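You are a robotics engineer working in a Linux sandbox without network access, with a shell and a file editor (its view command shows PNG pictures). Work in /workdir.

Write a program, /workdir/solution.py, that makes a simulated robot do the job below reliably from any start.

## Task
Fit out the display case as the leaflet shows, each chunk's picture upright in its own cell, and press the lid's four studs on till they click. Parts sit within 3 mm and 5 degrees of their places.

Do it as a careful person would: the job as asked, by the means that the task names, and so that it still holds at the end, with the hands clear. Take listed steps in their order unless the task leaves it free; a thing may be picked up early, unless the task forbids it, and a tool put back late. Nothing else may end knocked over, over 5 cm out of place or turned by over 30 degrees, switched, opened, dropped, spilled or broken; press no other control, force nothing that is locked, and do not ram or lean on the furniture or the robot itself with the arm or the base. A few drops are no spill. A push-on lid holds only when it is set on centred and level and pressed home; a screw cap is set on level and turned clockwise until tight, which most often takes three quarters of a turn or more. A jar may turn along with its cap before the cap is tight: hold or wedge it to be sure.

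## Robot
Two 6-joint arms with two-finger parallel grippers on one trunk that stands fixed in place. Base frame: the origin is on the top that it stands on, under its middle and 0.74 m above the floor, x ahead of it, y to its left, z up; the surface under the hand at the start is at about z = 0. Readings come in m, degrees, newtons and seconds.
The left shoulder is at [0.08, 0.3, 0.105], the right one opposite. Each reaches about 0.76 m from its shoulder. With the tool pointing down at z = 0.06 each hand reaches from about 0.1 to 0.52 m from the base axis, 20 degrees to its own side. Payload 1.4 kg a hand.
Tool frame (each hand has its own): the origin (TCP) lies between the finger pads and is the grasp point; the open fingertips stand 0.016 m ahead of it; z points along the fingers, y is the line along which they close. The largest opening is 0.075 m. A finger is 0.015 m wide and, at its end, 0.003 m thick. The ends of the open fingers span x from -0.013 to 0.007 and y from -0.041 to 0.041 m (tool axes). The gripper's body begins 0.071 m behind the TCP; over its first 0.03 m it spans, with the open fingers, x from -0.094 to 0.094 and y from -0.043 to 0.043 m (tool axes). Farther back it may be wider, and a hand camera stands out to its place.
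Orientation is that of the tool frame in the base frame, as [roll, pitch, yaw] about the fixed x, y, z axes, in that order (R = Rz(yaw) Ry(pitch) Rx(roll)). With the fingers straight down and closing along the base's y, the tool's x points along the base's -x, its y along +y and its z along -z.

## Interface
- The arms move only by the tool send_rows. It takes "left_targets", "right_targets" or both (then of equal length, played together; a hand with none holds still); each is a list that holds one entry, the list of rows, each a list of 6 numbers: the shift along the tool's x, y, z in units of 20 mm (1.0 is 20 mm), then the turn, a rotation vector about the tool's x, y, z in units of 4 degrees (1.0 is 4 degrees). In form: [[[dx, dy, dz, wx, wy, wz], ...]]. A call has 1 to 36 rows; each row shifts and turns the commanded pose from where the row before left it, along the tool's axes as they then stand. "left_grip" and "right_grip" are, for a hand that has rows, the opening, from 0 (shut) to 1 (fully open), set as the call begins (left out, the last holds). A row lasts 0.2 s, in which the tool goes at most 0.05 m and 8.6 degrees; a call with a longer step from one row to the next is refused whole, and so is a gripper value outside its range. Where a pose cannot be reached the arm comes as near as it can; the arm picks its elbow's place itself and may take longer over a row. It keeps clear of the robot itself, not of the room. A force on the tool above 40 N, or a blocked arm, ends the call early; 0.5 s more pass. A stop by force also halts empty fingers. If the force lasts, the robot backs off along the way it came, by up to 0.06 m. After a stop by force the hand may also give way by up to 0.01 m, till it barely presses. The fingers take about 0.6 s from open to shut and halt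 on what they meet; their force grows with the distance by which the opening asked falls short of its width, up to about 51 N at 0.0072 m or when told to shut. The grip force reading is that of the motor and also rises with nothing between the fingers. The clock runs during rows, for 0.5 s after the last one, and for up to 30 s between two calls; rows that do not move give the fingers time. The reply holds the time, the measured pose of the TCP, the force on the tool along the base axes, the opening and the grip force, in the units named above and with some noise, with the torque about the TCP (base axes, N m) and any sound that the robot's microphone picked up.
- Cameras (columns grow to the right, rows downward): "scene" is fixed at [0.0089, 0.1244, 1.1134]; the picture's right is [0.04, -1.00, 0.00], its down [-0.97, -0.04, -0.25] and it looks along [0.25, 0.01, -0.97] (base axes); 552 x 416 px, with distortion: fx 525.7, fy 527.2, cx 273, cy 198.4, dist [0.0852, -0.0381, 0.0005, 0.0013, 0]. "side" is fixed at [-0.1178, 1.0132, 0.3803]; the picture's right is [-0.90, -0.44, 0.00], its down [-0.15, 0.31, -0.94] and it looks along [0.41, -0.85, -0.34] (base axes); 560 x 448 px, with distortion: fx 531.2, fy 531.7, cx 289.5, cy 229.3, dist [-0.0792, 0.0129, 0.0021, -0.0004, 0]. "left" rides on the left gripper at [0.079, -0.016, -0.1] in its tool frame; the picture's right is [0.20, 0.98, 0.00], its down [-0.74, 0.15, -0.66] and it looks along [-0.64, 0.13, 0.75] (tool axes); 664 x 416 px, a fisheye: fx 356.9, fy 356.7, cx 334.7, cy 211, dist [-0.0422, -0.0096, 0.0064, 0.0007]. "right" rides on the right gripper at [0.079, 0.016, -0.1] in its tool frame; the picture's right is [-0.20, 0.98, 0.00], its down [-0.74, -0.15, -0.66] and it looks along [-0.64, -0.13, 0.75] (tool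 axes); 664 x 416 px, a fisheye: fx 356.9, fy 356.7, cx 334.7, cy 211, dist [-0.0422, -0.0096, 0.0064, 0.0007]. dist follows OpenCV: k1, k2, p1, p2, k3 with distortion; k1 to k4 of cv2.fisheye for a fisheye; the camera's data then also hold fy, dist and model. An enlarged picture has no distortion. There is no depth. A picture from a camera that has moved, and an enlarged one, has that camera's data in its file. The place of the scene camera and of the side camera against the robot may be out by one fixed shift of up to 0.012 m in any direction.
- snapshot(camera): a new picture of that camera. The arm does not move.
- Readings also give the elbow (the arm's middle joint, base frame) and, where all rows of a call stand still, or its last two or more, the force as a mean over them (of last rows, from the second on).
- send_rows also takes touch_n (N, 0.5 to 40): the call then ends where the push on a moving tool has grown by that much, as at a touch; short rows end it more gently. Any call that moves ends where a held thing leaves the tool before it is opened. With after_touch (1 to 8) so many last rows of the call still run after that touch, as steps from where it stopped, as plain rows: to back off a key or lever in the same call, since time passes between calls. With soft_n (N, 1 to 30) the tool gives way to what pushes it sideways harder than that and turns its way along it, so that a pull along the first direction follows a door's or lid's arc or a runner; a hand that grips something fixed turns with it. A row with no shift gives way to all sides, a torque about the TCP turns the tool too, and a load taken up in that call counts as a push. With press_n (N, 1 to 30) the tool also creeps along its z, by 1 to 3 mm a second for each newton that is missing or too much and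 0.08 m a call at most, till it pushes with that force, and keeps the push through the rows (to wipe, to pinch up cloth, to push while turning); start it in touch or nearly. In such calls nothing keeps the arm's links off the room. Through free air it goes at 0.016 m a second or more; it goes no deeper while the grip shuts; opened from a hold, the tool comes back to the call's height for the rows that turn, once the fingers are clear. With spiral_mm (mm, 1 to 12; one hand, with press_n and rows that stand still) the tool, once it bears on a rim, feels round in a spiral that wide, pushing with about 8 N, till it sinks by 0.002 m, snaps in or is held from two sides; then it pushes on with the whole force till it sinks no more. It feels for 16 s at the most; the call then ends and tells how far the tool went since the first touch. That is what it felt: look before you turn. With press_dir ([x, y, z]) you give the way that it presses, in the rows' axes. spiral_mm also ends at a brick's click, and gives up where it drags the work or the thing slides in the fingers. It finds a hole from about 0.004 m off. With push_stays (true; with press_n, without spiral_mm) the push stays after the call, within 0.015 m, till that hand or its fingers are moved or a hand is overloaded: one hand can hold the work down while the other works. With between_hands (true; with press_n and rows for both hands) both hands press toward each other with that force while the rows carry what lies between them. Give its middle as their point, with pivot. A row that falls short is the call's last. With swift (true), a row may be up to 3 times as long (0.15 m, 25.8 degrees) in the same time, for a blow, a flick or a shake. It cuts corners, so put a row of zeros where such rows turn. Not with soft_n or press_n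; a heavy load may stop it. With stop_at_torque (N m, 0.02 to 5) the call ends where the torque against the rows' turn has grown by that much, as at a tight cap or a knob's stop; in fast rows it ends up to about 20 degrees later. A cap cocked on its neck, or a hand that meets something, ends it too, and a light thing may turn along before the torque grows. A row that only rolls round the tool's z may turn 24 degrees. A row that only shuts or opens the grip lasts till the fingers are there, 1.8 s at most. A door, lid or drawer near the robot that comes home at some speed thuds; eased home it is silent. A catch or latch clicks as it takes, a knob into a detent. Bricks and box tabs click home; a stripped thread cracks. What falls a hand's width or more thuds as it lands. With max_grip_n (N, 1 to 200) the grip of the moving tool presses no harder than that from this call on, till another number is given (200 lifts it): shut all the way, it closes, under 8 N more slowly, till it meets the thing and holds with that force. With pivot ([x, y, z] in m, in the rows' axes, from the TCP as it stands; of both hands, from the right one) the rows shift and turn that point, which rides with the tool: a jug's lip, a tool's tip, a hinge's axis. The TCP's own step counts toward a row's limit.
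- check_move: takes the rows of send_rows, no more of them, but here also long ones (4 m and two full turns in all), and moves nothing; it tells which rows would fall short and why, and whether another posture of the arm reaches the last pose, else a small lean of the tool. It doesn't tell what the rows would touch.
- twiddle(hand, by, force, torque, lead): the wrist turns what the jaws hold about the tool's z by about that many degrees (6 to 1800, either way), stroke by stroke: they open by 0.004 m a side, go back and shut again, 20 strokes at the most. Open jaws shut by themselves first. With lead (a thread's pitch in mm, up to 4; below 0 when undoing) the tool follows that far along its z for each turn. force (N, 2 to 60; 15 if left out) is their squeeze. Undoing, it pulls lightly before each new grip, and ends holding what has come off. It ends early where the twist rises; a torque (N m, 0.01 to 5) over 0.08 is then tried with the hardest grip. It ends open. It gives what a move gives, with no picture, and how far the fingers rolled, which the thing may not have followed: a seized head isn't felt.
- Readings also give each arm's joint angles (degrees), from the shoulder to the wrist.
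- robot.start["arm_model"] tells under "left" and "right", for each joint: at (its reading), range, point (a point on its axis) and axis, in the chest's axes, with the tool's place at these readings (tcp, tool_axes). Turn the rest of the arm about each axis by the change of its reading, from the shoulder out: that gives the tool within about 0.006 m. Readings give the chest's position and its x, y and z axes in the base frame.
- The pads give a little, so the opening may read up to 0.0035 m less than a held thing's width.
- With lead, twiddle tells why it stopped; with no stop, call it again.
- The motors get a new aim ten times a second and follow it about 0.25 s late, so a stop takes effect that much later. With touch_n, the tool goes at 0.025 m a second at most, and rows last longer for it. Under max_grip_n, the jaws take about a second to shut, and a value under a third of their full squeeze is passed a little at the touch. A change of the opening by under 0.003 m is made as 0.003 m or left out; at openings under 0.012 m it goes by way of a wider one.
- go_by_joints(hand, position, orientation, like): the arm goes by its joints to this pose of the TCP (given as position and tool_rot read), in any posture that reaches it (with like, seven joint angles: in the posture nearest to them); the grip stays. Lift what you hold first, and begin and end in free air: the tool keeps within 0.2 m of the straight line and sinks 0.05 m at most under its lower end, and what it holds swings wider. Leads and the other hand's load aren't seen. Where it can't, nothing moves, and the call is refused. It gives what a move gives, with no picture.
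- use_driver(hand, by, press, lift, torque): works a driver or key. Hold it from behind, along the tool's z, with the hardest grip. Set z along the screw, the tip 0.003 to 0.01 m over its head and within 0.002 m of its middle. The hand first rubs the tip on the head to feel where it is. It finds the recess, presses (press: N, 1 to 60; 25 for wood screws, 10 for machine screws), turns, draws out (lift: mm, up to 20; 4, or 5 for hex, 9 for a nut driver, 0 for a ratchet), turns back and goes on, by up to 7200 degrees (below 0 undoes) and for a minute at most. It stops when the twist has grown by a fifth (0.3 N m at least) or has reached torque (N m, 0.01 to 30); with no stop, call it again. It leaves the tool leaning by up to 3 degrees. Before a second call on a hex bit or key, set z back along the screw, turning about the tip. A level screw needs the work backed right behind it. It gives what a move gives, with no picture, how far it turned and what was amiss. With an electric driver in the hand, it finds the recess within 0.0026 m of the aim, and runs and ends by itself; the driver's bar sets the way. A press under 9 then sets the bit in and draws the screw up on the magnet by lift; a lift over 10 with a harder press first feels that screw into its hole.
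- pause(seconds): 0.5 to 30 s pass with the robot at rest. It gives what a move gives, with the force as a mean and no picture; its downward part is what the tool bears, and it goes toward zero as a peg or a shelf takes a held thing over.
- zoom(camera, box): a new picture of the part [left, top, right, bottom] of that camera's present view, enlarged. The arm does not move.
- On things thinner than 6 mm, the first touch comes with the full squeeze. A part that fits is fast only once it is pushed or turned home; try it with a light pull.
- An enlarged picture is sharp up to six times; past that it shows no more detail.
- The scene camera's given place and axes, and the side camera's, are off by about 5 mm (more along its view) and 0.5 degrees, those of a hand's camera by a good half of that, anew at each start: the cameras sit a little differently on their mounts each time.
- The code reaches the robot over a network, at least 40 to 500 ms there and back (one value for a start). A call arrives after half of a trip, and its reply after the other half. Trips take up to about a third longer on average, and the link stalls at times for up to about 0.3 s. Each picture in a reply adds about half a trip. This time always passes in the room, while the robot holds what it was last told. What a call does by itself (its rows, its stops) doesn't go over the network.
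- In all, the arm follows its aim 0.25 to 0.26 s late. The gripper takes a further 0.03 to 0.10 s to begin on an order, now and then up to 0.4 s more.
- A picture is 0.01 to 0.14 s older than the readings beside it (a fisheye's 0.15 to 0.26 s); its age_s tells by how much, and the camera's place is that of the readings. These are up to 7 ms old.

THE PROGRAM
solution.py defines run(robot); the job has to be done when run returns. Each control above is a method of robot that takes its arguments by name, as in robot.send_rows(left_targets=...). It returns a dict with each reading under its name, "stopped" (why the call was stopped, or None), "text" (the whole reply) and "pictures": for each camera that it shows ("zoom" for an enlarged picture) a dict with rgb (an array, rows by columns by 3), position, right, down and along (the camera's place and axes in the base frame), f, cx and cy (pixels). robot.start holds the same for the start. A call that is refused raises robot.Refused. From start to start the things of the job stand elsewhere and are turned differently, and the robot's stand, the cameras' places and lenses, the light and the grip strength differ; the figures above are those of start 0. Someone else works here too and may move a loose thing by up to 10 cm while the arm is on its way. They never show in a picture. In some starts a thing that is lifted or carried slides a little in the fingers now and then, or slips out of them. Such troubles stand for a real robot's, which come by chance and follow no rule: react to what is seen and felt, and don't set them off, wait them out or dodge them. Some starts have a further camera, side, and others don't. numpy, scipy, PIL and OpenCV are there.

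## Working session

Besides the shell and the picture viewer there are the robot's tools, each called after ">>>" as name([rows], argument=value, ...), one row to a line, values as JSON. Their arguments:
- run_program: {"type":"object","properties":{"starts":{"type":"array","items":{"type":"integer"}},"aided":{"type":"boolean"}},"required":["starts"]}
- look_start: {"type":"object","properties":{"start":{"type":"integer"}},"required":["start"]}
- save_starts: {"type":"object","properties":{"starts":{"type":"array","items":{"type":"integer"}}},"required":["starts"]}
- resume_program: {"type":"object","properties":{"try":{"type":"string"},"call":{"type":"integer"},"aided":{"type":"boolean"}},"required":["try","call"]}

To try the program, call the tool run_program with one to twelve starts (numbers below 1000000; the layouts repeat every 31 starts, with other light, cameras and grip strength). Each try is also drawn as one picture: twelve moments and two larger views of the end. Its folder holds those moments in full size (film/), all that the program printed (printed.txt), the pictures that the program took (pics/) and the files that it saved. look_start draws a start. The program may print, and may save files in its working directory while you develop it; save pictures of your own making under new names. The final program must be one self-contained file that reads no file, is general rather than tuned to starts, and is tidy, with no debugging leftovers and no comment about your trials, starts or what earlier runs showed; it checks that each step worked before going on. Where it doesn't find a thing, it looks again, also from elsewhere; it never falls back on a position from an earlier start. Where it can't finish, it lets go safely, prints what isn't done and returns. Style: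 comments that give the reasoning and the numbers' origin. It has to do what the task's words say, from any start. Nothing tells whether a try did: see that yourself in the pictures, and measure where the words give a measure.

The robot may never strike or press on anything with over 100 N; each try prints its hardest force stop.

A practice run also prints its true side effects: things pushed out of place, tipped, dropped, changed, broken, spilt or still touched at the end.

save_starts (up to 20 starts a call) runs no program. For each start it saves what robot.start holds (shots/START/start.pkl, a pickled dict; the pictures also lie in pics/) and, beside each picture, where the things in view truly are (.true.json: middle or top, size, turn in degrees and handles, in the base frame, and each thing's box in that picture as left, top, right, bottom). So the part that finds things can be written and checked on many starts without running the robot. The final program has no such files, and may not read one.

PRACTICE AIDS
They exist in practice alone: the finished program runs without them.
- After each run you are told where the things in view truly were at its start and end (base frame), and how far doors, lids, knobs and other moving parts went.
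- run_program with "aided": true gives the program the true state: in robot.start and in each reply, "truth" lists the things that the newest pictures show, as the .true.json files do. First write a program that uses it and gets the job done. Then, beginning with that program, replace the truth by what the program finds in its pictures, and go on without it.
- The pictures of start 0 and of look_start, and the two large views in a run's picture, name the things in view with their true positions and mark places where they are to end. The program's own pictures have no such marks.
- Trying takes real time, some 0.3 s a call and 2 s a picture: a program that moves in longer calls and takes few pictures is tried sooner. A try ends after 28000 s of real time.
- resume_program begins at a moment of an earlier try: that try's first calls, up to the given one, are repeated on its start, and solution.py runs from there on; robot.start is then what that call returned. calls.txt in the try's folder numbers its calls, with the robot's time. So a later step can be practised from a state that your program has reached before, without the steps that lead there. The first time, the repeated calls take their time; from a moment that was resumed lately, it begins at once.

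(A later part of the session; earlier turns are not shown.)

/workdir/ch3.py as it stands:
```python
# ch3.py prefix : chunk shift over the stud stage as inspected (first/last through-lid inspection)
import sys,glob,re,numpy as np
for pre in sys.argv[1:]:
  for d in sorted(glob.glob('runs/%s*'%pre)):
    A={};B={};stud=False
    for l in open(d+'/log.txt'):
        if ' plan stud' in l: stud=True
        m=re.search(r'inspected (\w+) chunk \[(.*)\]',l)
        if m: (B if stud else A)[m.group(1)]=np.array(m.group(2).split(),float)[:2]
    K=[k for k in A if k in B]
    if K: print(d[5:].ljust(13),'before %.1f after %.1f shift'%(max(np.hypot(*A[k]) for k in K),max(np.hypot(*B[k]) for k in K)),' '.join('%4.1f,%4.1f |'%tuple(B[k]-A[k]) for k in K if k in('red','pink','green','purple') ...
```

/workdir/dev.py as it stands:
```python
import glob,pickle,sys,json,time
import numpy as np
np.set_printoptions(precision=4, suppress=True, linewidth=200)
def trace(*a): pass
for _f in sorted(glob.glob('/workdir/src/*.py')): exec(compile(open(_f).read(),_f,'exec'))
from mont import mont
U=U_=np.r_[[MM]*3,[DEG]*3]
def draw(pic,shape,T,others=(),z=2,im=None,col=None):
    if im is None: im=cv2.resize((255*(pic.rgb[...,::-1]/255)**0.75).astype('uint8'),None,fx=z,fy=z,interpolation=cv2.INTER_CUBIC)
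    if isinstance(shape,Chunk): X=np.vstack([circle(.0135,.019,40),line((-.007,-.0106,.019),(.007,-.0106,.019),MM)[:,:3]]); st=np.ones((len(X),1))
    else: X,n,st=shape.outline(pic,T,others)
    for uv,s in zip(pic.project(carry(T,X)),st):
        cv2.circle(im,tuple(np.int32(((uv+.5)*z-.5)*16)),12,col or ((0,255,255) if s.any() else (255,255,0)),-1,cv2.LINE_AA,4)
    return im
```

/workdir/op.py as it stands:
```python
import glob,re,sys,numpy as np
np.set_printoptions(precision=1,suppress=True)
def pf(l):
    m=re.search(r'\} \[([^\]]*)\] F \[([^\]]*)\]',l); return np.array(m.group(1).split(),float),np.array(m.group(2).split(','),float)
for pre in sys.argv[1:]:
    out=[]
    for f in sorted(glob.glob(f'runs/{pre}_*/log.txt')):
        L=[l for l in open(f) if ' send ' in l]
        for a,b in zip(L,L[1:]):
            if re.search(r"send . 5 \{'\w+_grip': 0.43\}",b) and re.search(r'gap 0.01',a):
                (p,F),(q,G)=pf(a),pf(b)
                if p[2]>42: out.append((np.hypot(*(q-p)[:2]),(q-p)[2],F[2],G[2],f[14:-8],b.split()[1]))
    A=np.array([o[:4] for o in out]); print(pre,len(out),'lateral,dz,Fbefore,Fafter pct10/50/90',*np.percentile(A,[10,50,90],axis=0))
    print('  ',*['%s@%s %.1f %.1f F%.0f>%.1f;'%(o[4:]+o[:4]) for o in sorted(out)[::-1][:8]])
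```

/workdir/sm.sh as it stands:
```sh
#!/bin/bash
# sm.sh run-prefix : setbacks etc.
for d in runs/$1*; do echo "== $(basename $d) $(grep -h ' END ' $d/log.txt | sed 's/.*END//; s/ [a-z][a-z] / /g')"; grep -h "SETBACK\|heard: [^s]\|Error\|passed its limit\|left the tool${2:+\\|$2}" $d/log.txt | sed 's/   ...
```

>>> run_program(starts=[97,117,120,122,129,130,131,132,133,134,135,136], aided=true)

```text
start 97: the program ran to its end; ended at 1226 s after 600 calls; force stops 0; side effects: none; picture: runs/062_start97/film.png
truly, at the start (base frame, m): display case middle [0.281, 0.072, 0.024], turned 0.0 degrees; long divider middle [0.338, 0.357, 0.019], turned -90.0 degrees; short divider middle [0.242, 0.357, 0.019], turned -90.0 degrees; short divider middle [0.274, 0.357, 0.019], turned -90.0 degrees; short divider middle [0.306, 0.357, 0.019], turned -90.0 degrees; red painted chunk middle [0.181, -0.285, 0.01], turned 78.0 degrees; yellow painted chunk middle [0.294, -0.105, 0.01], turned -62.0 degrees; blue painted chunk middle [0.178, -0.457, 0.01], turned 153.0 degrees; pink painted chunk middle [0.304, -0.382, 0.01], turned 127.0 degrees; green painted chunk middle [0.352, -0.516, 0.01], turned 100.0 degrees; black painted chunk middle [0.283, -0.169, 0.01], turned -16.0 degrees; orange painted chunk middle [0.277, -0.536, 0.01], turned 30.0 degrees; purple painted chunk middle [0.174, -0.165, 0.01], turned -126.0 degrees; clear lid middle [0.559, -0.336, 0.012], turned 129.0 degrees; press stud middle [0.304, 0.182, 0.008], turned -127.0 degrees; press stud middle [0.446, 0.234, 0.008], turned 18.0 degrees
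truly, at the end (base frame, m): display case middle [0.28, 0.073, 0.024], turned 0.0 degrees; long divider middle [0.28, 0.074, 0.022], turned 0.0 degrees; short divider middle [0.348, 0.074, 0.022], turned -90.0 degrees; short divider middle [0.212, 0.073, 0.022], turned -90.0 degrees; short divider middle [0.28, 0.073, 0.022], turned -90.0 degrees; red painted chunk middle [0.179, 0.105, 0.018], turned 0.0 degrees; yellow painted chunk middle [0.246, 0.104, 0.018], turned 0.0 degrees; blue painted chunk middle [0.313, 0.104, 0.018], turned 1.0 degrees; pink painted chunk middle [0.381, 0.106, 0.018], turned 1.0 degrees; green painted chunk middle [0.179, 0.042, 0.018], turned 0.0 degrees; black painted chunk middle [0.247, 0.041, 0.018], turned 1.0 degrees; orange painted chunk middle [0.314, 0.043, 0.018], turned 0.0 degrees; purple painted chunk middle [0.382, 0.043, 0.018], turned 0.0 degrees; clear lid middle [0.28, 0.073, 0.048], turned -180.0 degrees; press stud middle [0.142, 0.007, 0.048], turned 55.0 degrees; press stud middle [0.419, 0.139, 0.048], turned 21.0 degrees
The display case is fitted out and its studs have clicked.

start 117: the program ran to its end; ended at 1310 s after 645 calls; force stops 0; side effects: none; picture: runs/062_start117/film.png
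truly, at the start (base frame, m): display case middle [0.333, -0.023, 0.024], turned 99.0 degrees; long divider middle [0.371, 0.352, 0.019], turned -88.0 degrees; short divider middle [0.275, 0.349, 0.019], turned -88.0 degrees; short divider middle [0.307, 0.35, 0.019], turned -88.0 degrees; short divider middle [0.339, 0.351, 0.019], turned -88.0 degrees; red painted chunk middle [0.49, -0.141, 0.01], turned 46.0 degrees; yellow painted chunk middle [0.376, -0.223, 0.01], turned 151.0 degrees; blue painted chunk middle [0.318, -0.421, 0.01], turned -19.0 degrees; pink painted chunk middle [0.176, -0.061, 0.01], turned 156.0 degrees; green painted chunk middle [0.17, -0.219, 0.01], turned 119.0 degrees; black painted chunk middle [0.261, -0.528, 0.01], turned 112.0 degrees; orange painted chunk middle [0.391, -0.565, 0.01], turned -131.0 degrees; purple painted chunk middle [0.211, -0.384, 0.01], turned -154.0 degrees; clear lid middle [0.509, -0.366, 0.012], turned 84.0 degrees; press stud middle [0.084, 0.091, 0.008], turned 161.0 degrees; press stud middle [0.255, 0.228, 0.008], turned -10.0 degrees
truly, at the end (base frame, m): display case middle [0.336, -0.025, 0.024], turned 99.0 degrees; long divider middle [0.336, -0.025, 0.022], turned -81.0 degrees; short divider middle [0.325, 0.042, 0.022], turned 9.0 degrees; short divider middle [0.346, -0.093, 0.022], turned -171.0 degrees; short divider middle [0.335, -0.025, 0.022], turned 9.0 degrees; red painted chunk middle [0.321, -0.132, 0.018], turned 99.0 degrees; yellow painted chunk middle [0.311, -0.064, 0.018], turned 99.0 degrees; blue painted chunk middle [0.298, 0.003, 0.018], turned 99.0 degrees; pink painted chunk middle [0.288, 0.07, 0.018], turned 100.0 degrees; green painted chunk middle [0.381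, -0.122, 0.018], turned 99.0 degrees; black painted chunk middle [0.37, -0.055, 0.018], turned 100.0 degrees; orange painted chunk middle [0.359, 0.014, 0.018], turned 100.0 degrees; purple painted chunk middle [0.346, 0.081, 0.018], turned 99.0 degrees; clear lid middle [0.336, -0.025, 0.048], turned -81.0 degrees; press stud middle [0.293, -0.173, 0.048], turned -57.0 degrees; press stud middle [0.25, 0.102, 0.048], turned 89.0 degrees
Not fitted: purple chunk

start 120: the program ran to its end; ended at 1211 s after 632 calls; force stops 0; side effects: none; picture: runs/062_start120/film.png
truly, at the start (base frame, m): display case middle [0.306, 0.116, 0.024], turned 9.0 degrees; long divider middle [0.319, 0.394, 0.019], turned -73.0 degrees; short divider middle [0.227, 0.366, 0.019], turned -73.0 degrees; short divider middle [0.257, 0.375, 0.019], turned -73.0 degrees; short divider middle [0.288, 0.385, 0.019], turned -73.0 degrees; red painted chunk middle [0.252, -0.109, 0.01], turned 163.0 degrees; yellow painted chunk middle [0.398, -0.308, 0.01], turned -171.0 degrees; blue painted chunk middle [0.207, -0.034, 0.01], turned -84.0 degrees; pink painted chunk middle [0.438, -0.084, 0.01], turned -162.0 degrees; green painted chunk middle [0.084, -0.121, 0.01], turned -147.0 degrees; black painted chunk middle [0.156, -0.269, 0.01], turned 151.0 degrees; orange painted chunk middle [0.194, -0.205, 0.01], turned -105.0 degrees; purple painted chunk middle [0.346, -0.138, 0.01], turned 123.0 degrees; clear lid middle [0.56, -0.318, 0.012], turned -72.0 degrees; press stud middle [0.464, 0.607, 0.008], turned -94.0 degrees; press stud middle [0.389, 0.431, 0.008], turned 51.0 degrees
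truly, at the end (base frame, m): display case middle [0.307, 0.115, 0.024], turned 9.0 degrees; long divider middle [0.307, 0.115, 0.022], turned 9.0 degrees; short divider middle [0.374, 0.126, 0.022], turned -81.0 degrees; short divider middle [0.24, 0.105, 0.022], turned -81.0 degrees; short divider middle [0.306, 0.115, 0.022], turned -81.0 degrees; red painted chunk middle [0.201, 0.131, 0.018], turned 9.0 degrees; yellow painted chunk middle [0.268, 0.14, 0.018], turned 9.0 degrees; blue painted chunk middle [0.335, 0.153, 0.018], turned 9.0 degrees; pink painted chunk middle [0.402, 0.163, 0.018], turned 9.0 degrees; green painted chunk middle [0.21, 0.07, 0.018], turned 9.0 degrees; black painted chunk middle [0.279, 0.08, 0.018], turned 9.0 degrees; orange painted chunk middle [0.344, 0.09, 0.018], turned 9.0 degrees; purple painted chunk middle [0.412, 0.101, 0.018], turned 9.0 degrees; clear lid middle [0.306, 0.115, 0.048], turned 9.0 degrees; press stud middle [0.454, 0.073, 0.048], turned -86.0 degrees; press stud middle [0.434, 0.201, 0.048], turned 58.0 degrees
The display case is fitted out and its studs have clicked.

start 122: the program ran to its end; ended at 2283 s after 984 calls; force stops 0; side effects: none; picture: runs/062_start122/film.png
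truly, at the start (base frame, m): display case middle [0.351, 0.208, 0.024], turned -87.0 degrees; long divider middle [0.425, 0.555, 0.019], turned -95.0 degrees; short divider middle [0.329, 0.564, 0.019], turned -95.0 degrees; short divider middle [0.361, 0.561, 0.019], turned -95.0 degrees; short divider middle [0.393, 0.558, 0.019], turned -95.0 degrees; red painted chunk middle [0.451, -0.232, 0.01], turned 151.0 degrees; yellow painted chunk middle [0.215, 0.075, 0.01], turned -155.0 degrees; blue painted chunk middle [0.167, -0.106, 0.01], turned -9.0 degrees; pink painted chunk middle [0.475, 0.151, 0.01], turned 6.0 degrees; green painted chunk middle [0.148, -0.176, 0.01], turned -111.0 degrees; black painted chunk middle [0.205, -0.291, 0.01], turned -19.0 degrees; orange painted chunk middle [0.298, -0.275, 0.01], turned 60.0 degrees; purple painted chunk middle [0.328, -0.077, 0.01], turned -139.0 degrees; clear lid middle [0.556, -0.083, 0.012], turned -10.0 degrees; press stud middle [0.365, 0.444, 0.008], turned 167.0 degrees; press stud middle [0.245, 0.332, 0.008], turned -23.0 degrees
truly, at the end (base frame, m): display case middle [0.349, 0.208, 0.024], turned -86.0 degrees; long divider middle [0.349, 0.208, 0.022], turned 95.0 degrees; short divider middle [0.354, 0.14, 0.022], turned -176.0 degrees; short divider middle [0.343, 0.276, 0.022], turned -176.0 degrees; short divider middle [0.349, 0.208, 0.022], turned -175.0 degrees; red painted chunk middle [0.378, 0.312, 0.018], turned -87.0 degrees; yellow painted chunk middle [0.382, 0.243, 0.018], turned -87.0 degrees; blue painted chunk middle [0.386, 0.175, 0.018], turned -87.0 degrees; pink painted chunk middle [0.389, 0.109, 0.018], turned -86.0 degrees; green painted chunk middle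 [0.317, 0.31, 0.018], turned -87.0 degrees; black painted chunk middle [0.319, 0.239, 0.018], turned -87.0 degrees; orange painted chunk middle [0.323, 0.171, 0.018], turned -86.0 degrees; purple painted chunk middle [0.327, 0.105, 0.018], turned -86.0 degrees; clear lid middle [0.348, 0.207, 0.048], turned 94.0 degrees; press stud middle [0.295, 0.064, 0.048], turned 98.0 degrees; press stud middle [0.403, 0.352, 0.048], turned -19.0 degrees
Not fitted: red chunk, yellow chunk, green chunk

start 129: the program ran to its end; ended at 1316 s after 633 calls; force stops 0; side effects: none; picture: runs/062_start129/film.png
truly, at the start (base frame, m): display case middle [0.342, 0.188, 0.024], turned -88.0 degrees; long divider middle [0.322, 0.544, 0.019], turned -91.0 degrees; short divider middle [0.226, 0.545, 0.019], turned -91.0 degrees; short divider middle [0.258, 0.545, 0.019], turned -91.0 degrees; short divider middle [0.29, 0.544, 0.019], turned -91.0 degrees; red painted chunk middle [0.326, -0.333, 0.01], turned -21.0 degrees; yellow painted chunk middle [0.218, 0.158, 0.01], turned -108.0 degrees; blue painted chunk middle [0.232, -0.264, 0.01], turned 55.0 degrees; pink painted chunk middle [0.486, 0.115, 0.01], turned 65.0 degrees; green painted chunk middle [0.221, -0.134, 0.01], turned 19.0 degrees; black painted chunk middle [0.129, 0.025, 0.01], turned -56.0 degrees; orange painted chunk middle [0.186, -0.188, 0.01], turned 5.0 degrees; purple painted chunk middle [0.143, 0.145, 0.01], turned 35.0 degrees; clear lid middle [0.554, -0.128, 0.012], turned 145.0 degrees; press stud middle [0.403, 0.579, 0.008], turned -13.0 degrees; press stud middle [0.449, 0.211, 0.008], turned -87.0 degrees
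truly, at the end (base frame, m): display case middle [0.342, 0.188, 0.024], turned -88.0 degrees; long divider middle [0.342, 0.188, 0.022], turned -88.0 degrees; short divider middle [0.344, 0.12, 0.022], turned -178.0 degrees; short divider middle [0.339, 0.256, 0.022], turned -178.0 degrees; short divider middle [0.342, 0.188, 0.022], turned -178.0 degrees; red painted chunk middle [0.368, 0.29, 0.018], turned -88.0 degrees; yellow painted chunk middle [0.371, 0.223, 0.018], turned -88.0 degrees; blue painted chunk middle [0.373, 0.155, 0.018], turned -88.0 degrees; pink painted chunk middle [0.377, 0.087, 0.018], turned -88.0 degrees; green painted chunk middle [0.308, 0.289, 0.018], turned -88.0 degrees; black painted chunk middle [0.311, 0.221, 0.018], turned -87.0 degrees; orange painted chunk middle [0.312, 0.153, 0.018], turned -88.0 degrees; purple painted chunk middle [0.314, 0.087, 0.018], turned -89.0 degrees; clear lid middle [0.342, 0.188, 0.048], turned 92.0 degrees; press stud middle [0.411, 0.051, 0.048], turned -85.0 degrees; press stud middle [0.272, 0.325, 0.048], turned -159.0 degrees
The display case is fitted out and its studs have clicked.

start 130: the program ran to its end; ended at 1033 s after 551 calls; force stops 0; side effects: none; picture: runs/062_start130/film.png
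truly, at the start (base frame, m): display case middle [0.24, 0.172, 0.024], turned -79.0 degrees; long divider middle [0.246, 0.568, 0.019], turned -86.0 degrees; short divider middle [0.151, 0.561, 0.019], turned -86.0 degrees; short divider middle [0.182, 0.563, 0.019], turned -86.0 degrees; short divider middle [0.214, 0.565, 0.019], turned -86.0 degrees; red painted chunk middle [0.383, 0.125, 0.01], turned -144.0 degrees; yellow painted chunk middle [0.279, -0.261, 0.01], turned 84.0 degrees; blue painted chunk middle [0.262, -0.089, 0.01], turned -117.0 degrees; pink painted chunk middle [0.113, -0.167, 0.01], turned 172.0 degrees; green painted chunk middle [0.182, -0.077, 0.01], turned 175.0 degrees; black painted chunk middle [0.276, -0.167, 0.01], turned -37.0 degrees; orange painted chunk middle [0.187, -0.156, 0.01], turned -32.0 degrees; purple painted chunk middle [0.013, 0.087, 0.01], turned -63.0 degrees; clear lid middle [0.477, -0.178, 0.012], turned -58.0 degrees; press stud middle [0.007, 0.364, 0.008], turned -113.0 degrees; press stud middle [0.403, 0.49, 0.008], turned 106.0 degrees
truly, at the end (base frame, m): display case middle [0.24, 0.172, 0.024], turned -79.0 degrees; long divider middle [0.24, 0.172, 0.022], turned 101.0 degrees; short divider middle [0.253, 0.105, 0.022], turned -169.0 degrees; short divider middle [0.228, 0.239, 0.022], turned -169.0 degrees; short divider middle [0.24, 0.172, 0.022], turned -169.0 degrees; red painted chunk middle [0.251, 0.278, 0.018], turned -79.0 degrees; yellow painted chunk middle [0.264, 0.212, 0.018], turned -79.0 degrees; blue painted chunk middle [0.276, 0.145, 0.018], turned -79.0 degrees; pink painted chunk middle [0.29, 0.077, 0.018], turned -79.0 degrees; green painted chunk middle [0.192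, 0.267, 0.018], turned -79.0 degrees; black painted chunk middle [0.205, 0.201, 0.018], turned -80.0 degrees; orange painted chunk middle [0.216, 0.132, 0.018], turned -79.0 degrees; purple painted chunk middle [0.228, 0.067, 0.018], turned -81.0 degrees; clear lid middle [0.239, 0.172, 0.048], turned -79.0 degrees; press stud middle [0.202, 0.024, 0.048], turned 78.0 degrees; press stud middle [0.278, 0.321, 0.048], turned 27.0 degrees
The display case is fitted out and its studs have clicked.

start 131: the program ran to its end; ended at 1090 s after 576 calls; force stops 0; side effects: none; picture: runs/062_start131/film.png
truly, at the start (base frame, m): display case middle [0.348, 0.169, 0.024], turned -94.0 degrees; long divider middle [0.221, 0.484, 0.019], turned -100.0 degrees; short divider middle [0.126, 0.5, 0.019], turned -100.0 degrees; short divider middle [0.158, 0.495, 0.019], turned -100.0 degrees; short divider middle [0.189, 0.489, 0.019], turned -100.0 degrees; red painted chunk middle [0.311, -0.186, 0.01], turned -4.0 degrees; yellow painted chunk middle [0.132, -0.041, 0.01], turned -69.0 degrees; blue painted chunk middle [0.206, -0.11, 0.01], turned 154.0 degrees; pink painted chunk middle [0.372, -0.208, 0.01], turned -61.0 degrees; green painted chunk middle [0.481, 0.054, 0.01], turned -34.0 degrees; black painted chunk middle [0.482, 0.216, 0.01], turned -120.0 degrees; orange painted chunk middle [0.364, -0.064, 0.01], turned 119.0 degrees; purple painted chunk middle [0.229, -0.036, 0.01], turned -69.0 degrees; clear lid middle [0.581, -0.163, 0.012], turned 65.0 degrees; press stud middle [0.44, 0.464, 0.008], turned 92.0 degrees; press stud middle [0.428, 0.381, 0.008], turned 123.0 degrees
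truly, at the end (base frame, m): display case middle [0.349, 0.169, 0.024], turned -95.0 degrees; long divider middle [0.349, 0.169, 0.022], turned -94.0 degrees; short divider middle [0.343, 0.101, 0.022], turned 175.0 degrees; short divider middle [0.354, 0.237, 0.022], turned 176.0 degrees; short divider middle [0.349, 0.169, 0.022], turned 175.0 degrees; red painted chunk middle [0.388, 0.268, 0.018], turned -95.0 degrees; yellow painted chunk middle [0.381, 0.201, 0.018], turned -94.0 degrees; blue painted chunk middle [0.377, 0.132, 0.018], turned -95.0 degrees; pink painted chunk middle [0.372, 0.066, 0.018], turned -94.0 degrees; green painted chunk middle [0.326, 0.273, 0.018], turned -94.0 degrees; black painted chunk middle [0.321, 0.205, 0.018], turned -95.0 degrees; orange painted chunk middle [0.315, 0.138, 0.018], turned -94.0 degrees; purple painted chunk middle [0.309, 0.069, 0.018], turned -94.0 degrees; clear lid middle [0.348, 0.169, 0.048], turned 86.0 degrees; press stud middle [0.403, 0.025, 0.048], turned 67.0 degrees; press stud middle [0.424, 0.303, 0.048], turned -61.0 degrees
The display case is fitted out and its studs have clicked.

start 132: the program ran to its end; ended at 1067 s after 581 calls; force stops 0; side effects: none; picture: runs/062_start132/film.png
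truly, at the start (base frame, m): display case middle [0.338, 0.201, 0.024], turned -90.0 degrees; long divider middle [0.334, 0.554, 0.019], turned -70.0 degrees; short divider middle [0.244, 0.521, 0.019], turned -70.0 degrees; short divider middle [0.274, 0.532, 0.019], turned -70.0 degrees; short divider middle [0.304, 0.543, 0.019], turned -70.0 degrees; red painted chunk middle [0.278, -0.027, 0.01], turned -176.0 degrees; yellow painted chunk middle [0.182, -0.066, 0.01], turned -63.0 degrees; blue painted chunk middle [0.202, -0.229, 0.01], turned -69.0 degrees; pink painted chunk middle [0.485, 0.194, 0.01], turned -31.0 degrees; green painted chunk middle [0.09, -0.126, 0.01], turned -171.0 degrees; black painted chunk middle [0.131, 0.022, 0.01], turned 58.0 degrees; orange painted chunk middle [0.258, -0.176, 0.01], turned -7.0 degrees; purple painted chunk middle [0.452, 0.114, 0.01], turned 70.0 degrees; clear lid middle [0.505, -0.2, 0.012], turned 51.0 degrees; press stud middle [0.495, 0.47, 0.008], turned 134.0 degrees; press stud middle [0.17, 0.471, 0.008], turned 130.0 degrees
truly, at the end (base frame, m): display case middle [0.34, 0.2, 0.024], turned -90.0 degrees; long divider middle [0.34, 0.201, 0.022], turned -90.0 degrees; short divider middle [0.34, 0.133, 0.022], turned -180.0 degrees; short divider middle [0.339, 0.269, 0.022], turned -180.0 degrees; short divider middle [0.34, 0.201, 0.022], turned -180.0 degrees; red painted chunk middle [0.369, 0.303, 0.018], turned -90.0 degrees; yellow painted chunk middle [0.37, 0.235, 0.018], turned -90.0 degrees; blue painted chunk middle [0.372, 0.167, 0.018], turned -90.0 degrees; pink painted chunk middle [0.373, 0.099, 0.018], turned -90.0 degrees; green painted chunk middle [0.309, 0.301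, 0.018], turned -90.0 degrees; black painted chunk middle [0.309, 0.235, 0.018], turned -90.0 degrees; orange painted chunk middle [0.309, 0.167, 0.018], turned -90.0 degrees; purple painted chunk middle [0.31, 0.099, 0.018], turned -90.0 degrees; clear lid middle [0.339, 0.201, 0.048], turned 90.0 degrees; press stud middle [0.405, 0.062, 0.048], turned 90.0 degrees; press stud middle [0.274, 0.339, 0.048], turned 41.0 degrees
The display case is fitted out and its studs have clicked.

start 133: the program ran to its end; ended at 893 s after 497 calls; force stops 0; side effects: none; picture: runs/062_start133/film.png
truly, at the start (base frame, m): display case middle [0.352, 0.199, 0.024], turned -83.0 degrees; long divider middle [0.346, 0.532, 0.019], turned -78.0 degrees; short divider middle [0.253, 0.512, 0.019], turned -78.0 degrees; short divider middle [0.284, 0.519, 0.019], turned -78.0 degrees; short divider middle [0.315, 0.525, 0.019], turned -78.0 degrees; red painted chunk middle [0.387, -0.015, 0.01], turned -121.0 degrees; yellow painted chunk middle [0.18, 0.19, 0.01], turned -90.0 degrees; blue painted chunk middle [0.26, 0.002, 0.01], turned -40.0 degrees; pink painted chunk middle [0.238, -0.177, 0.01], turned -151.0 degrees; green painted chunk middle [0.094, -0.17, 0.01], turned -129.0 degrees; black painted chunk middle [0.132, 0.127, 0.01], turned -24.0 degrees; orange painted chunk middle [0.114, -0.024, 0.01], turned -92.0 degrees; purple painted chunk middle [0.276, -0.061, 0.01], turned 107.0 degrees; clear lid middle [0.539, -0.143, 0.012], turned -73.0 degrees; press stud middle [0.437, 0.456, 0.008], turned 0.0 degrees; press stud middle [0.255, 0.386, 0.008], turned -151.0 degrees
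truly, at the end (base frame, m): display case middle [0.353, 0.199, 0.024], turned -84.0 degrees; long divider middle [0.354, 0.199, 0.022], turned -84.0 degrees; short divider middle [0.361, 0.132, 0.022], turned -174.0 degrees; short divider middle [0.346, 0.267, 0.022], turned -174.0 degrees; short divider middle [0.353, 0.199, 0.022], turned -174.0 degrees; red painted chunk middle [0.374, 0.304, 0.018], turned -84.0 degrees; yellow painted chunk middle [0.38, 0.236, 0.018], turned -84.0 degrees; blue painted chunk middle [0.389, 0.168, 0.018], turned -84.0 degrees; pink painted chunk middle [0.395, 0.101, 0.018], turned -84.0 degrees; green painted chunk middle [0.31, 0.296, 0.018], turned -83.0 degrees; black painted chunk middle [0.319, 0.23, 0.018], turned -84.0 degrees; orange painted chunk middle [0.327, 0.163, 0.018], turned -84.0 degrees; purple painted chunk middle [0.334, 0.095, 0.018], turned -83.0 degrees; clear lid middle [0.352, 0.2, 0.048], turned 96.0 degrees; press stud middle [0.433, 0.069, 0.048], turned -68.0 degrees; press stud middle [0.273, 0.33, 0.048], turned -128.0 degrees
The display case is fitted out and its studs have clicked.

start 134: the program ran to its end; ended at 1105 s after 531 calls; force stops 0; side effects: none; picture: runs/062_start134/film.png
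truly, at the start (base frame, m): display case middle [0.338, 0.161, 0.024], turned -93.0 degrees; long divider middle [0.328, 0.471, 0.019], turned -93.0 degrees; short divider middle [0.232, 0.477, 0.019], turned -93.0 degrees; short divider middle [0.264, 0.475, 0.019], turned -93.0 degrees; short divider middle [0.296, 0.473, 0.019], turned -93.0 degrees; red painted chunk middle [0.473, 0.069, 0.01], turned -49.0 degrees; yellow painted chunk middle [0.184, 0.235, 0.01], turned 14.0 degrees; blue painted chunk middle [0.409, -0.384, 0.01], turned -171.0 degrees; pink painted chunk middle [0.146, 0.007, 0.01], turned 156.0 degrees; green painted chunk middle [0.287, -0.026, 0.01], turned -91.0 degrees; black painted chunk middle [0.457, 0.167, 0.01], turned 95.0 degrees; orange painted chunk middle [0.257, -0.161, 0.01], turned 19.0 degrees; purple painted chunk middle [0.248, -0.293, 0.01], turned 61.0 degrees; clear lid middle [0.546, -0.193, 0.012], turned 45.0 degrees; press stud middle [0.23, 0.283, 0.008], turned 69.0 degrees; press stud middle [0.433, 0.37, 0.008], turned -120.0 degrees
truly, at the end (base frame, m): display case middle [0.343, 0.16, 0.024], turned -93.0 degrees; long divider middle [0.343, 0.16, 0.022], turned -93.0 degrees; short divider middle [0.339, 0.093, 0.022], turned 177.0 degrees; short divider middle [0.347, 0.228, 0.022], turned 177.0 degrees; short divider middle [0.343, 0.16, 0.022], turned 177.0 degrees; red painted chunk middle [0.38, 0.259, 0.018], turned -93.0 degrees; yellow painted chunk middle [0.376, 0.193, 0.018], turned -93.0 degrees; blue painted chunk middle [0.373, 0.125, 0.018], turned -93.0 degrees; pink painted chunk middle [0.368, 0.057, 0.018], turned -93.0 degrees; green painted chunk middle [0.317, 0.263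, 0.018], turned -94.0 degrees; black painted chunk middle [0.315, 0.196, 0.018], turned -93.0 degrees; orange painted chunk middle [0.31, 0.129, 0.018], turned -93.0 degrees; purple painted chunk middle [0.307, 0.061, 0.018], turned -93.0 degrees; clear lid middle [0.343, 0.161, 0.048], turned 87.0 degrees; press stud middle [0.286, 0.303, 0.048], turned 84.0 degrees; press stud middle [0.4, 0.018, 0.048], turned -107.0 degrees
The display case is fitted out and its studs have clicked.

start 135: the program ran to its end; ended at 1206 s after 583 calls; force stops 0; side effects: none; picture: runs/062_start135/film.png
truly, at the start (base frame, m): display case middle [0.231, 0.161, 0.024], turned -94.0 degrees; long divider middle [0.328, 0.48, 0.019], turned -73.0 degrees; short divider middle [0.237, 0.451, 0.019], turned -73.0 degrees; short divider middle [0.267, 0.461, 0.019], turned -73.0 degrees; short divider middle [0.298, 0.47, 0.019], turned -73.0 degrees; red painted chunk middle [0.321, -0.113, 0.01], turned 106.0 degrees; yellow painted chunk middle [0.283, -0.21, 0.01], turned -178.0 degrees; blue painted chunk middle [0.418, -0.315, 0.01], turned 100.0 degrees; pink painted chunk middle [0.368, 0.205, 0.01], turned 147.0 degrees; green painted chunk middle [0.382, -0.025, 0.01], turned 170.0 degrees; black painted chunk middle [0.224, -0.25, 0.01], turned -29.0 degrees; orange painted chunk middle [0.218, -0.148, 0.01], turned -3.0 degrees; purple painted chunk middle [0.293, -0.42, 0.01], turned -152.0 degrees; clear lid middle [0.538, -0.172, 0.012], turned 168.0 degrees; press stud middle [0.404, 0.326, 0.008], turned 115.0 degrees; press stud middle [0.528, 0.539, 0.008], turned 84.0 degrees
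truly, at the end (base frame, m): display case middle [0.231, 0.16, 0.024], turned -94.0 degrees; long divider middle [0.23, 0.16, 0.022], turned -94.0 degrees; short divider middle [0.226, 0.093, 0.022], turned -4.0 degrees; short divider middle [0.236, 0.228, 0.022], turned -4.0 degrees; short divider middle [0.23, 0.16, 0.022], turned -4.0 degrees; red painted chunk middle [0.27, 0.259, 0.018], turned -94.0 degrees; yellow painted chunk middle [0.264, 0.191, 0.018], turned -94.0 degrees; blue painted chunk middle [0.259, 0.126, 0.018], turned -94.0 degrees; pink painted chunk middle [0.255, 0.056, 0.018], turned -94.0 degrees; green painted chunk middle [0.206, 0.264, 0.018], turned -94.0 degrees; black painted chunk middle [0.203, 0.197, 0.018], turned -94.0 degrees; orange painted chunk middle [0.196, 0.129, 0.018], turned -94.0 degrees; purple painted chunk middle [0.192, 0.061, 0.018], turned -94.0 degrees; clear lid middle [0.231, 0.16, 0.048], turned -94.0 degrees; press stud middle [0.176, 0.304, 0.048], turned -129.0 degrees; press stud middle [0.156, 0.026, 0.048], turned -6.0 degrees
The display case is fitted out and its studs have clicked.

start 136: the program ran to its end; ended at 1030 s after 572 calls; force stops 0; side effects: none; picture: runs/062_start136/film.png
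truly, at the start (base frame, m): display case middle [0.367, 0.193, 0.024], turned -76.0 degrees; long divider middle [0.227, 0.39, 0.019], turned -95.0 degrees; short divider middle [0.131, 0.398, 0.019], turned -95.0 degrees; short divider middle [0.163, 0.395, 0.019], turned -95.0 degrees; short divider middle [0.195, 0.392, 0.019], turned -95.0 degrees; red painted chunk middle [0.129, 0.079, 0.01], turned -90.0 degrees; yellow painted chunk middle [0.135, 0.146, 0.01], turned 35.0 degrees; blue painted chunk middle [0.31, -0.043, 0.01], turned 79.0 degrees; pink painted chunk middle [0.139, 0.251, 0.01], turned -70.0 degrees; green painted chunk middle [0.214, -0.148, 0.01], turned -29.0 degrees; black painted chunk middle [0.308, -0.214, 0.01], turned -22.0 degrees; orange painted chunk middle [0.241, -0.017, 0.01], turned 83.0 degrees; purple painted chunk middle [0.186, -0.063, 0.01], turned 57.0 degrees; clear lid middle [0.622, -0.146, 0.012], turned -100.0 degrees; press stud middle [0.397, 0.658, 0.008], turned -110.0 degrees; press stud middle [0.43, 0.434, 0.008], turned 120.0 degrees
truly, at the end (base frame, m): display case middle [0.368, 0.193, 0.024], turned -76.0 degrees; long divider middle [0.368, 0.192, 0.022], turned -76.0 degrees; short divider middle [0.384, 0.127, 0.022], turned -166.0 degrees; short divider middle [0.352, 0.258, 0.022], turned -166.0 degrees; short divider middle [0.368, 0.193, 0.022], turned -166.0 degrees; red painted chunk middle [0.372, 0.3, 0.018], turned -75.0 degrees; yellow painted chunk middle [0.39, 0.234, 0.018], turned -76.0 degrees; blue painted chunk middle [0.405, 0.168, 0.018], turned -76.0 degrees; pink painted chunk middle [0.423, 0.102, 0.018], turned -76.0 degrees; green painted chunk middle [0.313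, 0.286, 0.018], turned -76.0 degrees; black painted chunk middle [0.331, 0.22, 0.018], turned -75.0 degrees; orange painted chunk middle [0.346, 0.153, 0.018], turned -76.0 degrees; purple painted chunk middle [0.363, 0.087, 0.018], turned -76.0 degrees; clear lid middle [0.369, 0.193, 0.048], turned -76.0 degrees; press stud middle [0.271, 0.312, 0.048], turned 174.0 degrees; press stud middle [0.397, 0.343, 0.048], turned 149.0 degrees
The display case is fitted out and its studs have clicked.
```

```bash
cd /workdir && export OMP_NUM_THREADS=1 PYTHONPATH=.:$PYTHONPATH && ./sm.sh 062 && python ch3.py 062 && python ch5.py 062 && python op.py 062
```

```text
== 062_start117  1.4/0 0.6/0 2.2/0 1.7/1 1.9/0 2.3/1 2.4/1 4.7/0
 435 122 SETBACK#1 the short divider 2 does not sit in its place @ place check_seated
== 062_start120  1.4/0 0.6/0 2.2/0 1.7/0 1.9/0 1.2/0 1.5/0 0.9/0
 699 281 SETBACK#1 the green chunk does not sit in its place @ place check_seated
 769 322 SETBACK#2 the black chunk was not where it had been @ place fetch take_up take sight_part sight expect
 806 344 SETBACK#3 the black chunk does not sit in its place @ place check_seated
 955 438 r  the held thing left the tool
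 955 438 SETBACK#4 the right arm was held up @ place fetch take_up take withdraw move follow
== 062_start122  5.2/-1 4.6/-1 3.9/-1 2.0/0 6.5/-1 3.4/-1 2.7/0 2.0/0
1296 505 SETBACK#1 the stud 1 did not go over its pin @ place click_on
== 062_start129  1.7/0 0.8/0 1.2/0 0.5/0 0.6/0 1.2/1 0.2/0 2.1/-1
 439 140 SETBACK#1 the red chunk was not where it had been @ place fetch take_up take sight_part sight expect
 753 311 SETBACK#2 the black chunk was not where it had been @ place fetch take_up take sight_part sight expect
 772 322 SETBACK#3 the fingers missed the black chunk @ place fetch take_up take
== 062_start130  0.1/0 0.7/0 1.0/0 0.8/0 2.1/0 2.5/-1 0.7/0 1.5/-2
== 062_start131  0.8/0 2.0/1 0.4/0 1.7/1 1.1/1 0.6/0 0.2/1 1.1/1
 627 251 SETBACK#1 the pink chunk does not sit in its place @ place check_seated
 680 278 SETBACK#2 the green chunk was not where it had been @ place fetch take_up take sight_part sight expect
== 062_start132  2.2/0 1.4/0 1.4/0 2.2/0 1.0/0 1.0/0 1.0/0 1.4/0
1193 508 l heard: pop
== 062_start133  0.9/0 0.3/0 1.7/0 0.5/0 1.9/1 0.6/0 1.7/0 1.4/1
== 062_start134  1.4/0 0.7/0 1.0/0 0.8/0 0.6/-1 1.3/0 1.4/0 1.3/0
 733 265 SETBACK#1 the black chunk does not sit in its place @ place check_seated
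== 062_start135  1.1/0 0.8/0 2.2/0 0.2/0 1.2/0 1.1/0 1.9/0 1.1/0
 668 238 SETBACK#1 the green chunk was not where it had been @ place fetch take_up take sight_part sight expect
== 062_start136  1.5/1 0.5/0 1.4/0 0.5/0 1.5/0 2.0/1 0.5/0 0.6/0
 564 212 SETBACK#1 the pink chunk was not where it had been @ place fetch take_up take sight_part sight expect
== 062_start97  1.4/0 0.0/0 1.0/1 2.2/1 1.0/0 1.4/1 1.0/0 1.0/0
062_start117  before 1.8 after 3.8 shift -0.7, 0.5 | -0.0, 1.4 | -0.2,-0.0 |  0.6, 1.9 | max 2.0
062_start120  before 1.3 after 1.3 shift  0.1, 0.1 |  0.1, 0.1 | -0.1,-0.2 | -0.0,-0.2 | max 0.6
062_start122  before 2.2 after 4.6 shift  0.9, 5.6 | -0.4,-1.1 |  0.2, 4.4 | -0.6,-1.3 | max 5.7
062_start129  before 2.0 after 1.7 shift -0.1,-0.3 |  0.6, 0.5 | -0.2,-0.0 |  0.4, 0.1 | max 0.8
062_start130  before 1.5 after 2.0 shift  0.2, 0.4 |  0.6,-0.1 |  0.2, 0.5 | -0.2,-0.1 | max 0.8
062_start131  before 1.2 after 1.2 shift -0.1, 0.1 | -0.2,-0.2 |  0.3, 0.2 |  0.0, 0.2 | max 0.4
062_start132  before 2.1 after 2.4 shift  0.1,-0.1 |  0.2, 0.3 |  0.1,-0.2 | -0.0,-0.0 | max 0.4
062_start133  before 1.6 after 1.5 shift -0.2, 0.0 |  0.5,-0.0 | -0.4,-0.1 |  0.2,-0.2 | max 0.6
062_start134  before 1.1 after 1.7 shift  0.0,-0.2 |  0.2,-0.5 |  0.1, 0.0 | -0.2,-0.2 | max 0.5
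062_start135  before 2.0 after 1.9 shift -0.2, 0.1 |  0.2, 0.1 | -0.2, 0.1 |  0.3,-0.0 | max 0.3
062_start136  before 2.3 after 2.5 shift -0.7,-0.6 |  0.0, 0.4 | -0.2,-0.3 |  0.1,-0.4 | max 1.2
062_start97   before 1.7 after 1.5 shift  0.2, 0.4 | -0.3,-0.1 |  0.1, 0.1 | -0.4, 0.4 | max 0.6
062 50
  lever 0 30 n 46 case 0.31 slip 0.28  >1.4: 0
  lever 30 50 n 3 case 0.17 slip 0.22  >1.4: 0
  lever 50 70 n 1 case 0.00 slip 0.54  >1.4: 0
   062_start129 1.1(-6,9) 062_start136 0.9(-7,-8) 062_start130 0.8(-11,12) 062_start135 0.8(13,-5) 062_start136 0.8(-10,-13) 062_start130 0.8(-10,12)
062 48 lateral,dz,Fbefore,Fafter pct10/50/90 [ 0.8 -0.7 -4.1 -0.9] [ 3.8  0.2 -0.7 -0.1] [8.2 1.4 2.4 0.5]
   97@578 11.4 2.5 F-4>-0.9; 122@804 9.9 -0.7 F2>-0.1; 133@378 9.8 0.8 F-3>-0.9; 135@446 9.6 1.3 F-3>-1.1; 136@445 9.5 1.9 F0>0.4; 136@476 7.6 -1.4 F-0>-0.0; 129@498 7.4 1.7 F-1>0.1; 134@446 7.3 0.6 F-1>-0.7;
```

```bash
cd /workdir && grep -n "JOLT" runs/062_start117/log.txt | tail -12 | cut -c1-260; echo; grep -n "JOLT" runs/062_start122/log.txt | tail -22 | cut -c1-260
```

```text
746: 973 406 JOLT {red[0,-1],blu[0,-1],pin[1,0],bla[0,-1]}
961:1280 527 JOLT {dis[2,0],lon[1,0],sho+1[2,0],sho-1[0,-1],sho+0[1,0],blu[1,0],gre[1,0],bla[1,-1],pur[1,0],cle[2,0],st++[3,1]}
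964:1290 529 JOLT {lon[1,0],sho+1[1,0],sho-1[1,1],sho+0[1,0],yel[1,0],cle[1,0],st-+[1,0]}
1037:1477 572 JOLT {dis[1,1],lon[0,1],sho+1[0,1],sho-1[1,0],sho+0[0,1],red[2,0],yel[1,1],pin[1,0],gre[1,1],bla[1,0],ora[1,1],pur[0,1],cle[0,1],st-+[1,0]}

1457:2448 829 JOLT {dis[1,0],gre[0,1],bla[0,1],pur[0,1]}
1613:2699 939 JOLT {dis[-3,1],lon[-3,1],sho+1[-2,2],sho-1[-5,1],sho+0[-2,0],red[3,1],yel[2,1],blu[1,1],pin[0,1],gre[2,0],bla[1,0],ora[0,1],cle[-4,1],st-+[-6,2]}
1619:2714 943 JOLT {red[0,-1],blu[1,0],pin[1,0],ora[0,-1],pur[1,0],cle[0,-1]}
```

```bash
cd /workdir && awk '$2>=566 && $2<=581' runs/062_start97/log.txt | grep -v " fit \|measure" | cut -c1-220
```

```text
1433 566   fit#381 pin left 1 share 0.86 n 24 d [-0.42  0.05  1.09 -0.09 -0.1  -0.03] sd [0.95 0.36 1.01 0.29 0.32 0.33]
1433 566   fit#382 stud 4 left 1 share 0.94 n 47 d [ 0.03  0.01 -0.05  0.02 -0.    0.59] sd [0.32 0.11 0.28 0.39 0.44 2.5 ]
1433 566 in hand stud 4 [   2.16   -0.17   20.35    0.33 -164.9    -0.38]
1433 566 line up [ 1.19 -0.13 13.6  -0.11 -0.57  0.05] 0.9712557938343993
1436 567   send l 14 {} [417.   15.9  71.2] F [-1.1, 0.3, -0.4] gap 0.0147 
1436 568   fit#383 case left 1 share 0.95 n 169 d [-0.25 -0.2   0.08 -0.1   0.21 -0.06] sd [0.19 0.27 0.47 0.14 0.22 0.15]
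1437 569   fit#384 pin left 1 share 0.00 n 0 d [0. 0. 0. 0. 0. 0.] sd [2.13 2.01 1.97 0.36 0.4  0.37]
1437 569   fit#385 stud 4 left 1 share 0.95 n 47 d [ 0.02  0.01  0.    0.02 -0.05  0.59] sd [0.34 0.11 0.28 0.38 0.43 2.37]
1437 569 in hand stud 4 [   2.15   -0.16   20.33    0.33 -164.92   -0.38]
1437 569 line up [-0.31  0.29 11.72  0.02  0.21  0.13] 0.4225586658148745
1438 570   send l 4 {} [416.3  16.4  69.3] F [-1.55, 1.13, -0.45] gap 0.0147 
1445 571   send l 15 {'press_n': 3} [416.9  15.9  61.3] F [1.33, -0.97, 2.54] gap 0.0147 
1445 571 touch [-0.46  0.07  1.82 -0.02  0.14  0.11]
1445 571 sought [-0.46  0.07  1.82 -0.02  0.14  0.11]
1449 572   send l 7 {} [417.4  15.8  60.1] F [-3.2, 2.16, 6.68] gap 0.0147 
1449 572 leant 11 [ 0.44 -0.15 -1.16 -0.16 -0.25  0.09] [ 0.02 -0.03  0.02]
1454 573   send l 7 {} [414.8  16.7  58. ] F [1.09, -0.6, 19.43] gap 0.0147 
1454 573 leant 17 [-2.2   0.62 -3.33  0.14  0.39 -0.22] [-0.03 -0.19  0.02]
1458 574   send l 7 {} [414.6  17.3  57. ] F [0.3, -0.42, 17.77] gap 0.0147  heard: snap
1458 574 leant 22 [-2.42  1.18 -4.35  0.23  0.57 -0.23] [ 0.01 -0.28  0.  ]
1463 575   send l 7 {} [416.3  15.9  59.4] F [1.77, -0.77, 9.29] gap 0.0147 
1468 576   send l 7 {} [416.6  14.6  60.5] F [-1.82, 1.92, -0.07] gap 0.0147 
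1472 577   send l 7 {} [417.5  14.8  60.6] F [-3.92, 2.99, -4.05] gap 0.0147 
1472 577 eased [ 0.32 -1.44 -0.72 -0.44  0.03 -0.01] [0.02 0.04 0.02]
1473 578   send l 5 {'left_grip': 0.43} [426.4   7.7  63.1] F [-0.65, 0.48, -0.87] gap 0.0315 
1474 579   send l 7 {} [429.1   3.8 103.4] F [0.78, -0.34, -0.68] gap 0.0315 
1474 580   fit#386 case left 1 share 0.96 n 105 d [-1.25 -0.86  0.53 -0.15  0.24 -0.13] sd [0.26 0.33 0.59 0.19 0.23 0.17]
1474 580   fit#387 stud 4 left 1 share 0.96 n 68 d [ 0.51  0.18 -1.6   0.19  0.48 -1.32] sd [0.56 0.17 0.71 0.98 1.14 4.5 ]
1474 580 LEFT stud 4 [ 0.3 -0.3  0.7 -0.3  0.2  0.1] max 0.7 TRUE [-65.2 113.5   8.5] yaw 51 tilt 0
1477 581   send l 20 {'left_grip': 1.0} [247.6 126.3 186.7] F [0.99, -0.13, 0.38] gap 0.075 
```

```bash
cd /workdir && diff <(cat src_bak53/65_arm.py src_bak53/90_job.py) <(cat src/65_arm.py src/90_job.py) | grep '^<' | cut -c1-200
```

```text
<         self.gap, self.bearing = reply[self.side + "_finger_gap"], reply[self.side + "_contact_force"][2]
<         T, *near = tool_pose(self.side, self.joints + np.vstack([np.zeros(6), 1e-4 * np.eye(6)]))
<         each = np.array([as_six(inverse(T) @ N) for N in near]).T / 1e-4
<                 each = np.tile(each.reshape(len(part.seats), -1), len(part.seats))
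<     def plan(self, part):
<         """The hand, grip and opening to take a part with and, if it cannot well go on from there,
<         direct = taking + onward
<             raise Setback(f"no hand can bring the {part.name} to its seat")
<         retaking = part.upright.grips, np.minimum(self.seat_costs(part), 20) + part.upright.costs
<             plan = self.plan(part)
<             if not plan:
<                 self.drag_clear(part)
<                 continue
<             arm, grip, opening, rest = plan
<             T = np.array([at @ grip for at in (part.T, rest) if at is not None])
<             if self.may_go(arm, *T, *over(T, self.rise_of(part))):
<                 self.take(arm, part, grip, opening)
<                 if rest is not None:
<                     self.put_down(arm, rest)
<         """Push straight down with this force. A firm push winds the soft joints up, so that the hand would spring
<         aside as it lets go and jolt the light case; at a stop by touch, the robot takes that strain off them."""
<             arm.send([arm.command @ pose(k * MM * down) for k in range(1, 13)], touch_n=0.5)
<         """Rub the lid about on the pins till its holes find them, and no longer: over them, it would shake the case."""
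<             self.press(arm, 4)
<                 self.press(arm, 4, self.wiggle(arm, 1.5 * MM, 18))
<                 return self.press(arm, 20)          # pushed much harder, it slides in the fingers
<         costs = np.array([self.rate(stud, arm, tools, stud.depth, 0) + 3 * stud.lie.costs for arm in self.arms])
<         for leeway in 4 * MM, 7 * MM:
<             if not self.has_clicked(stud) and length(apart(tool(2 * MM), arm.T)[:3]) < leeway:
<                 self.press(arm, 30)
<         self.set_aside(self.fetch(self.lid))
```

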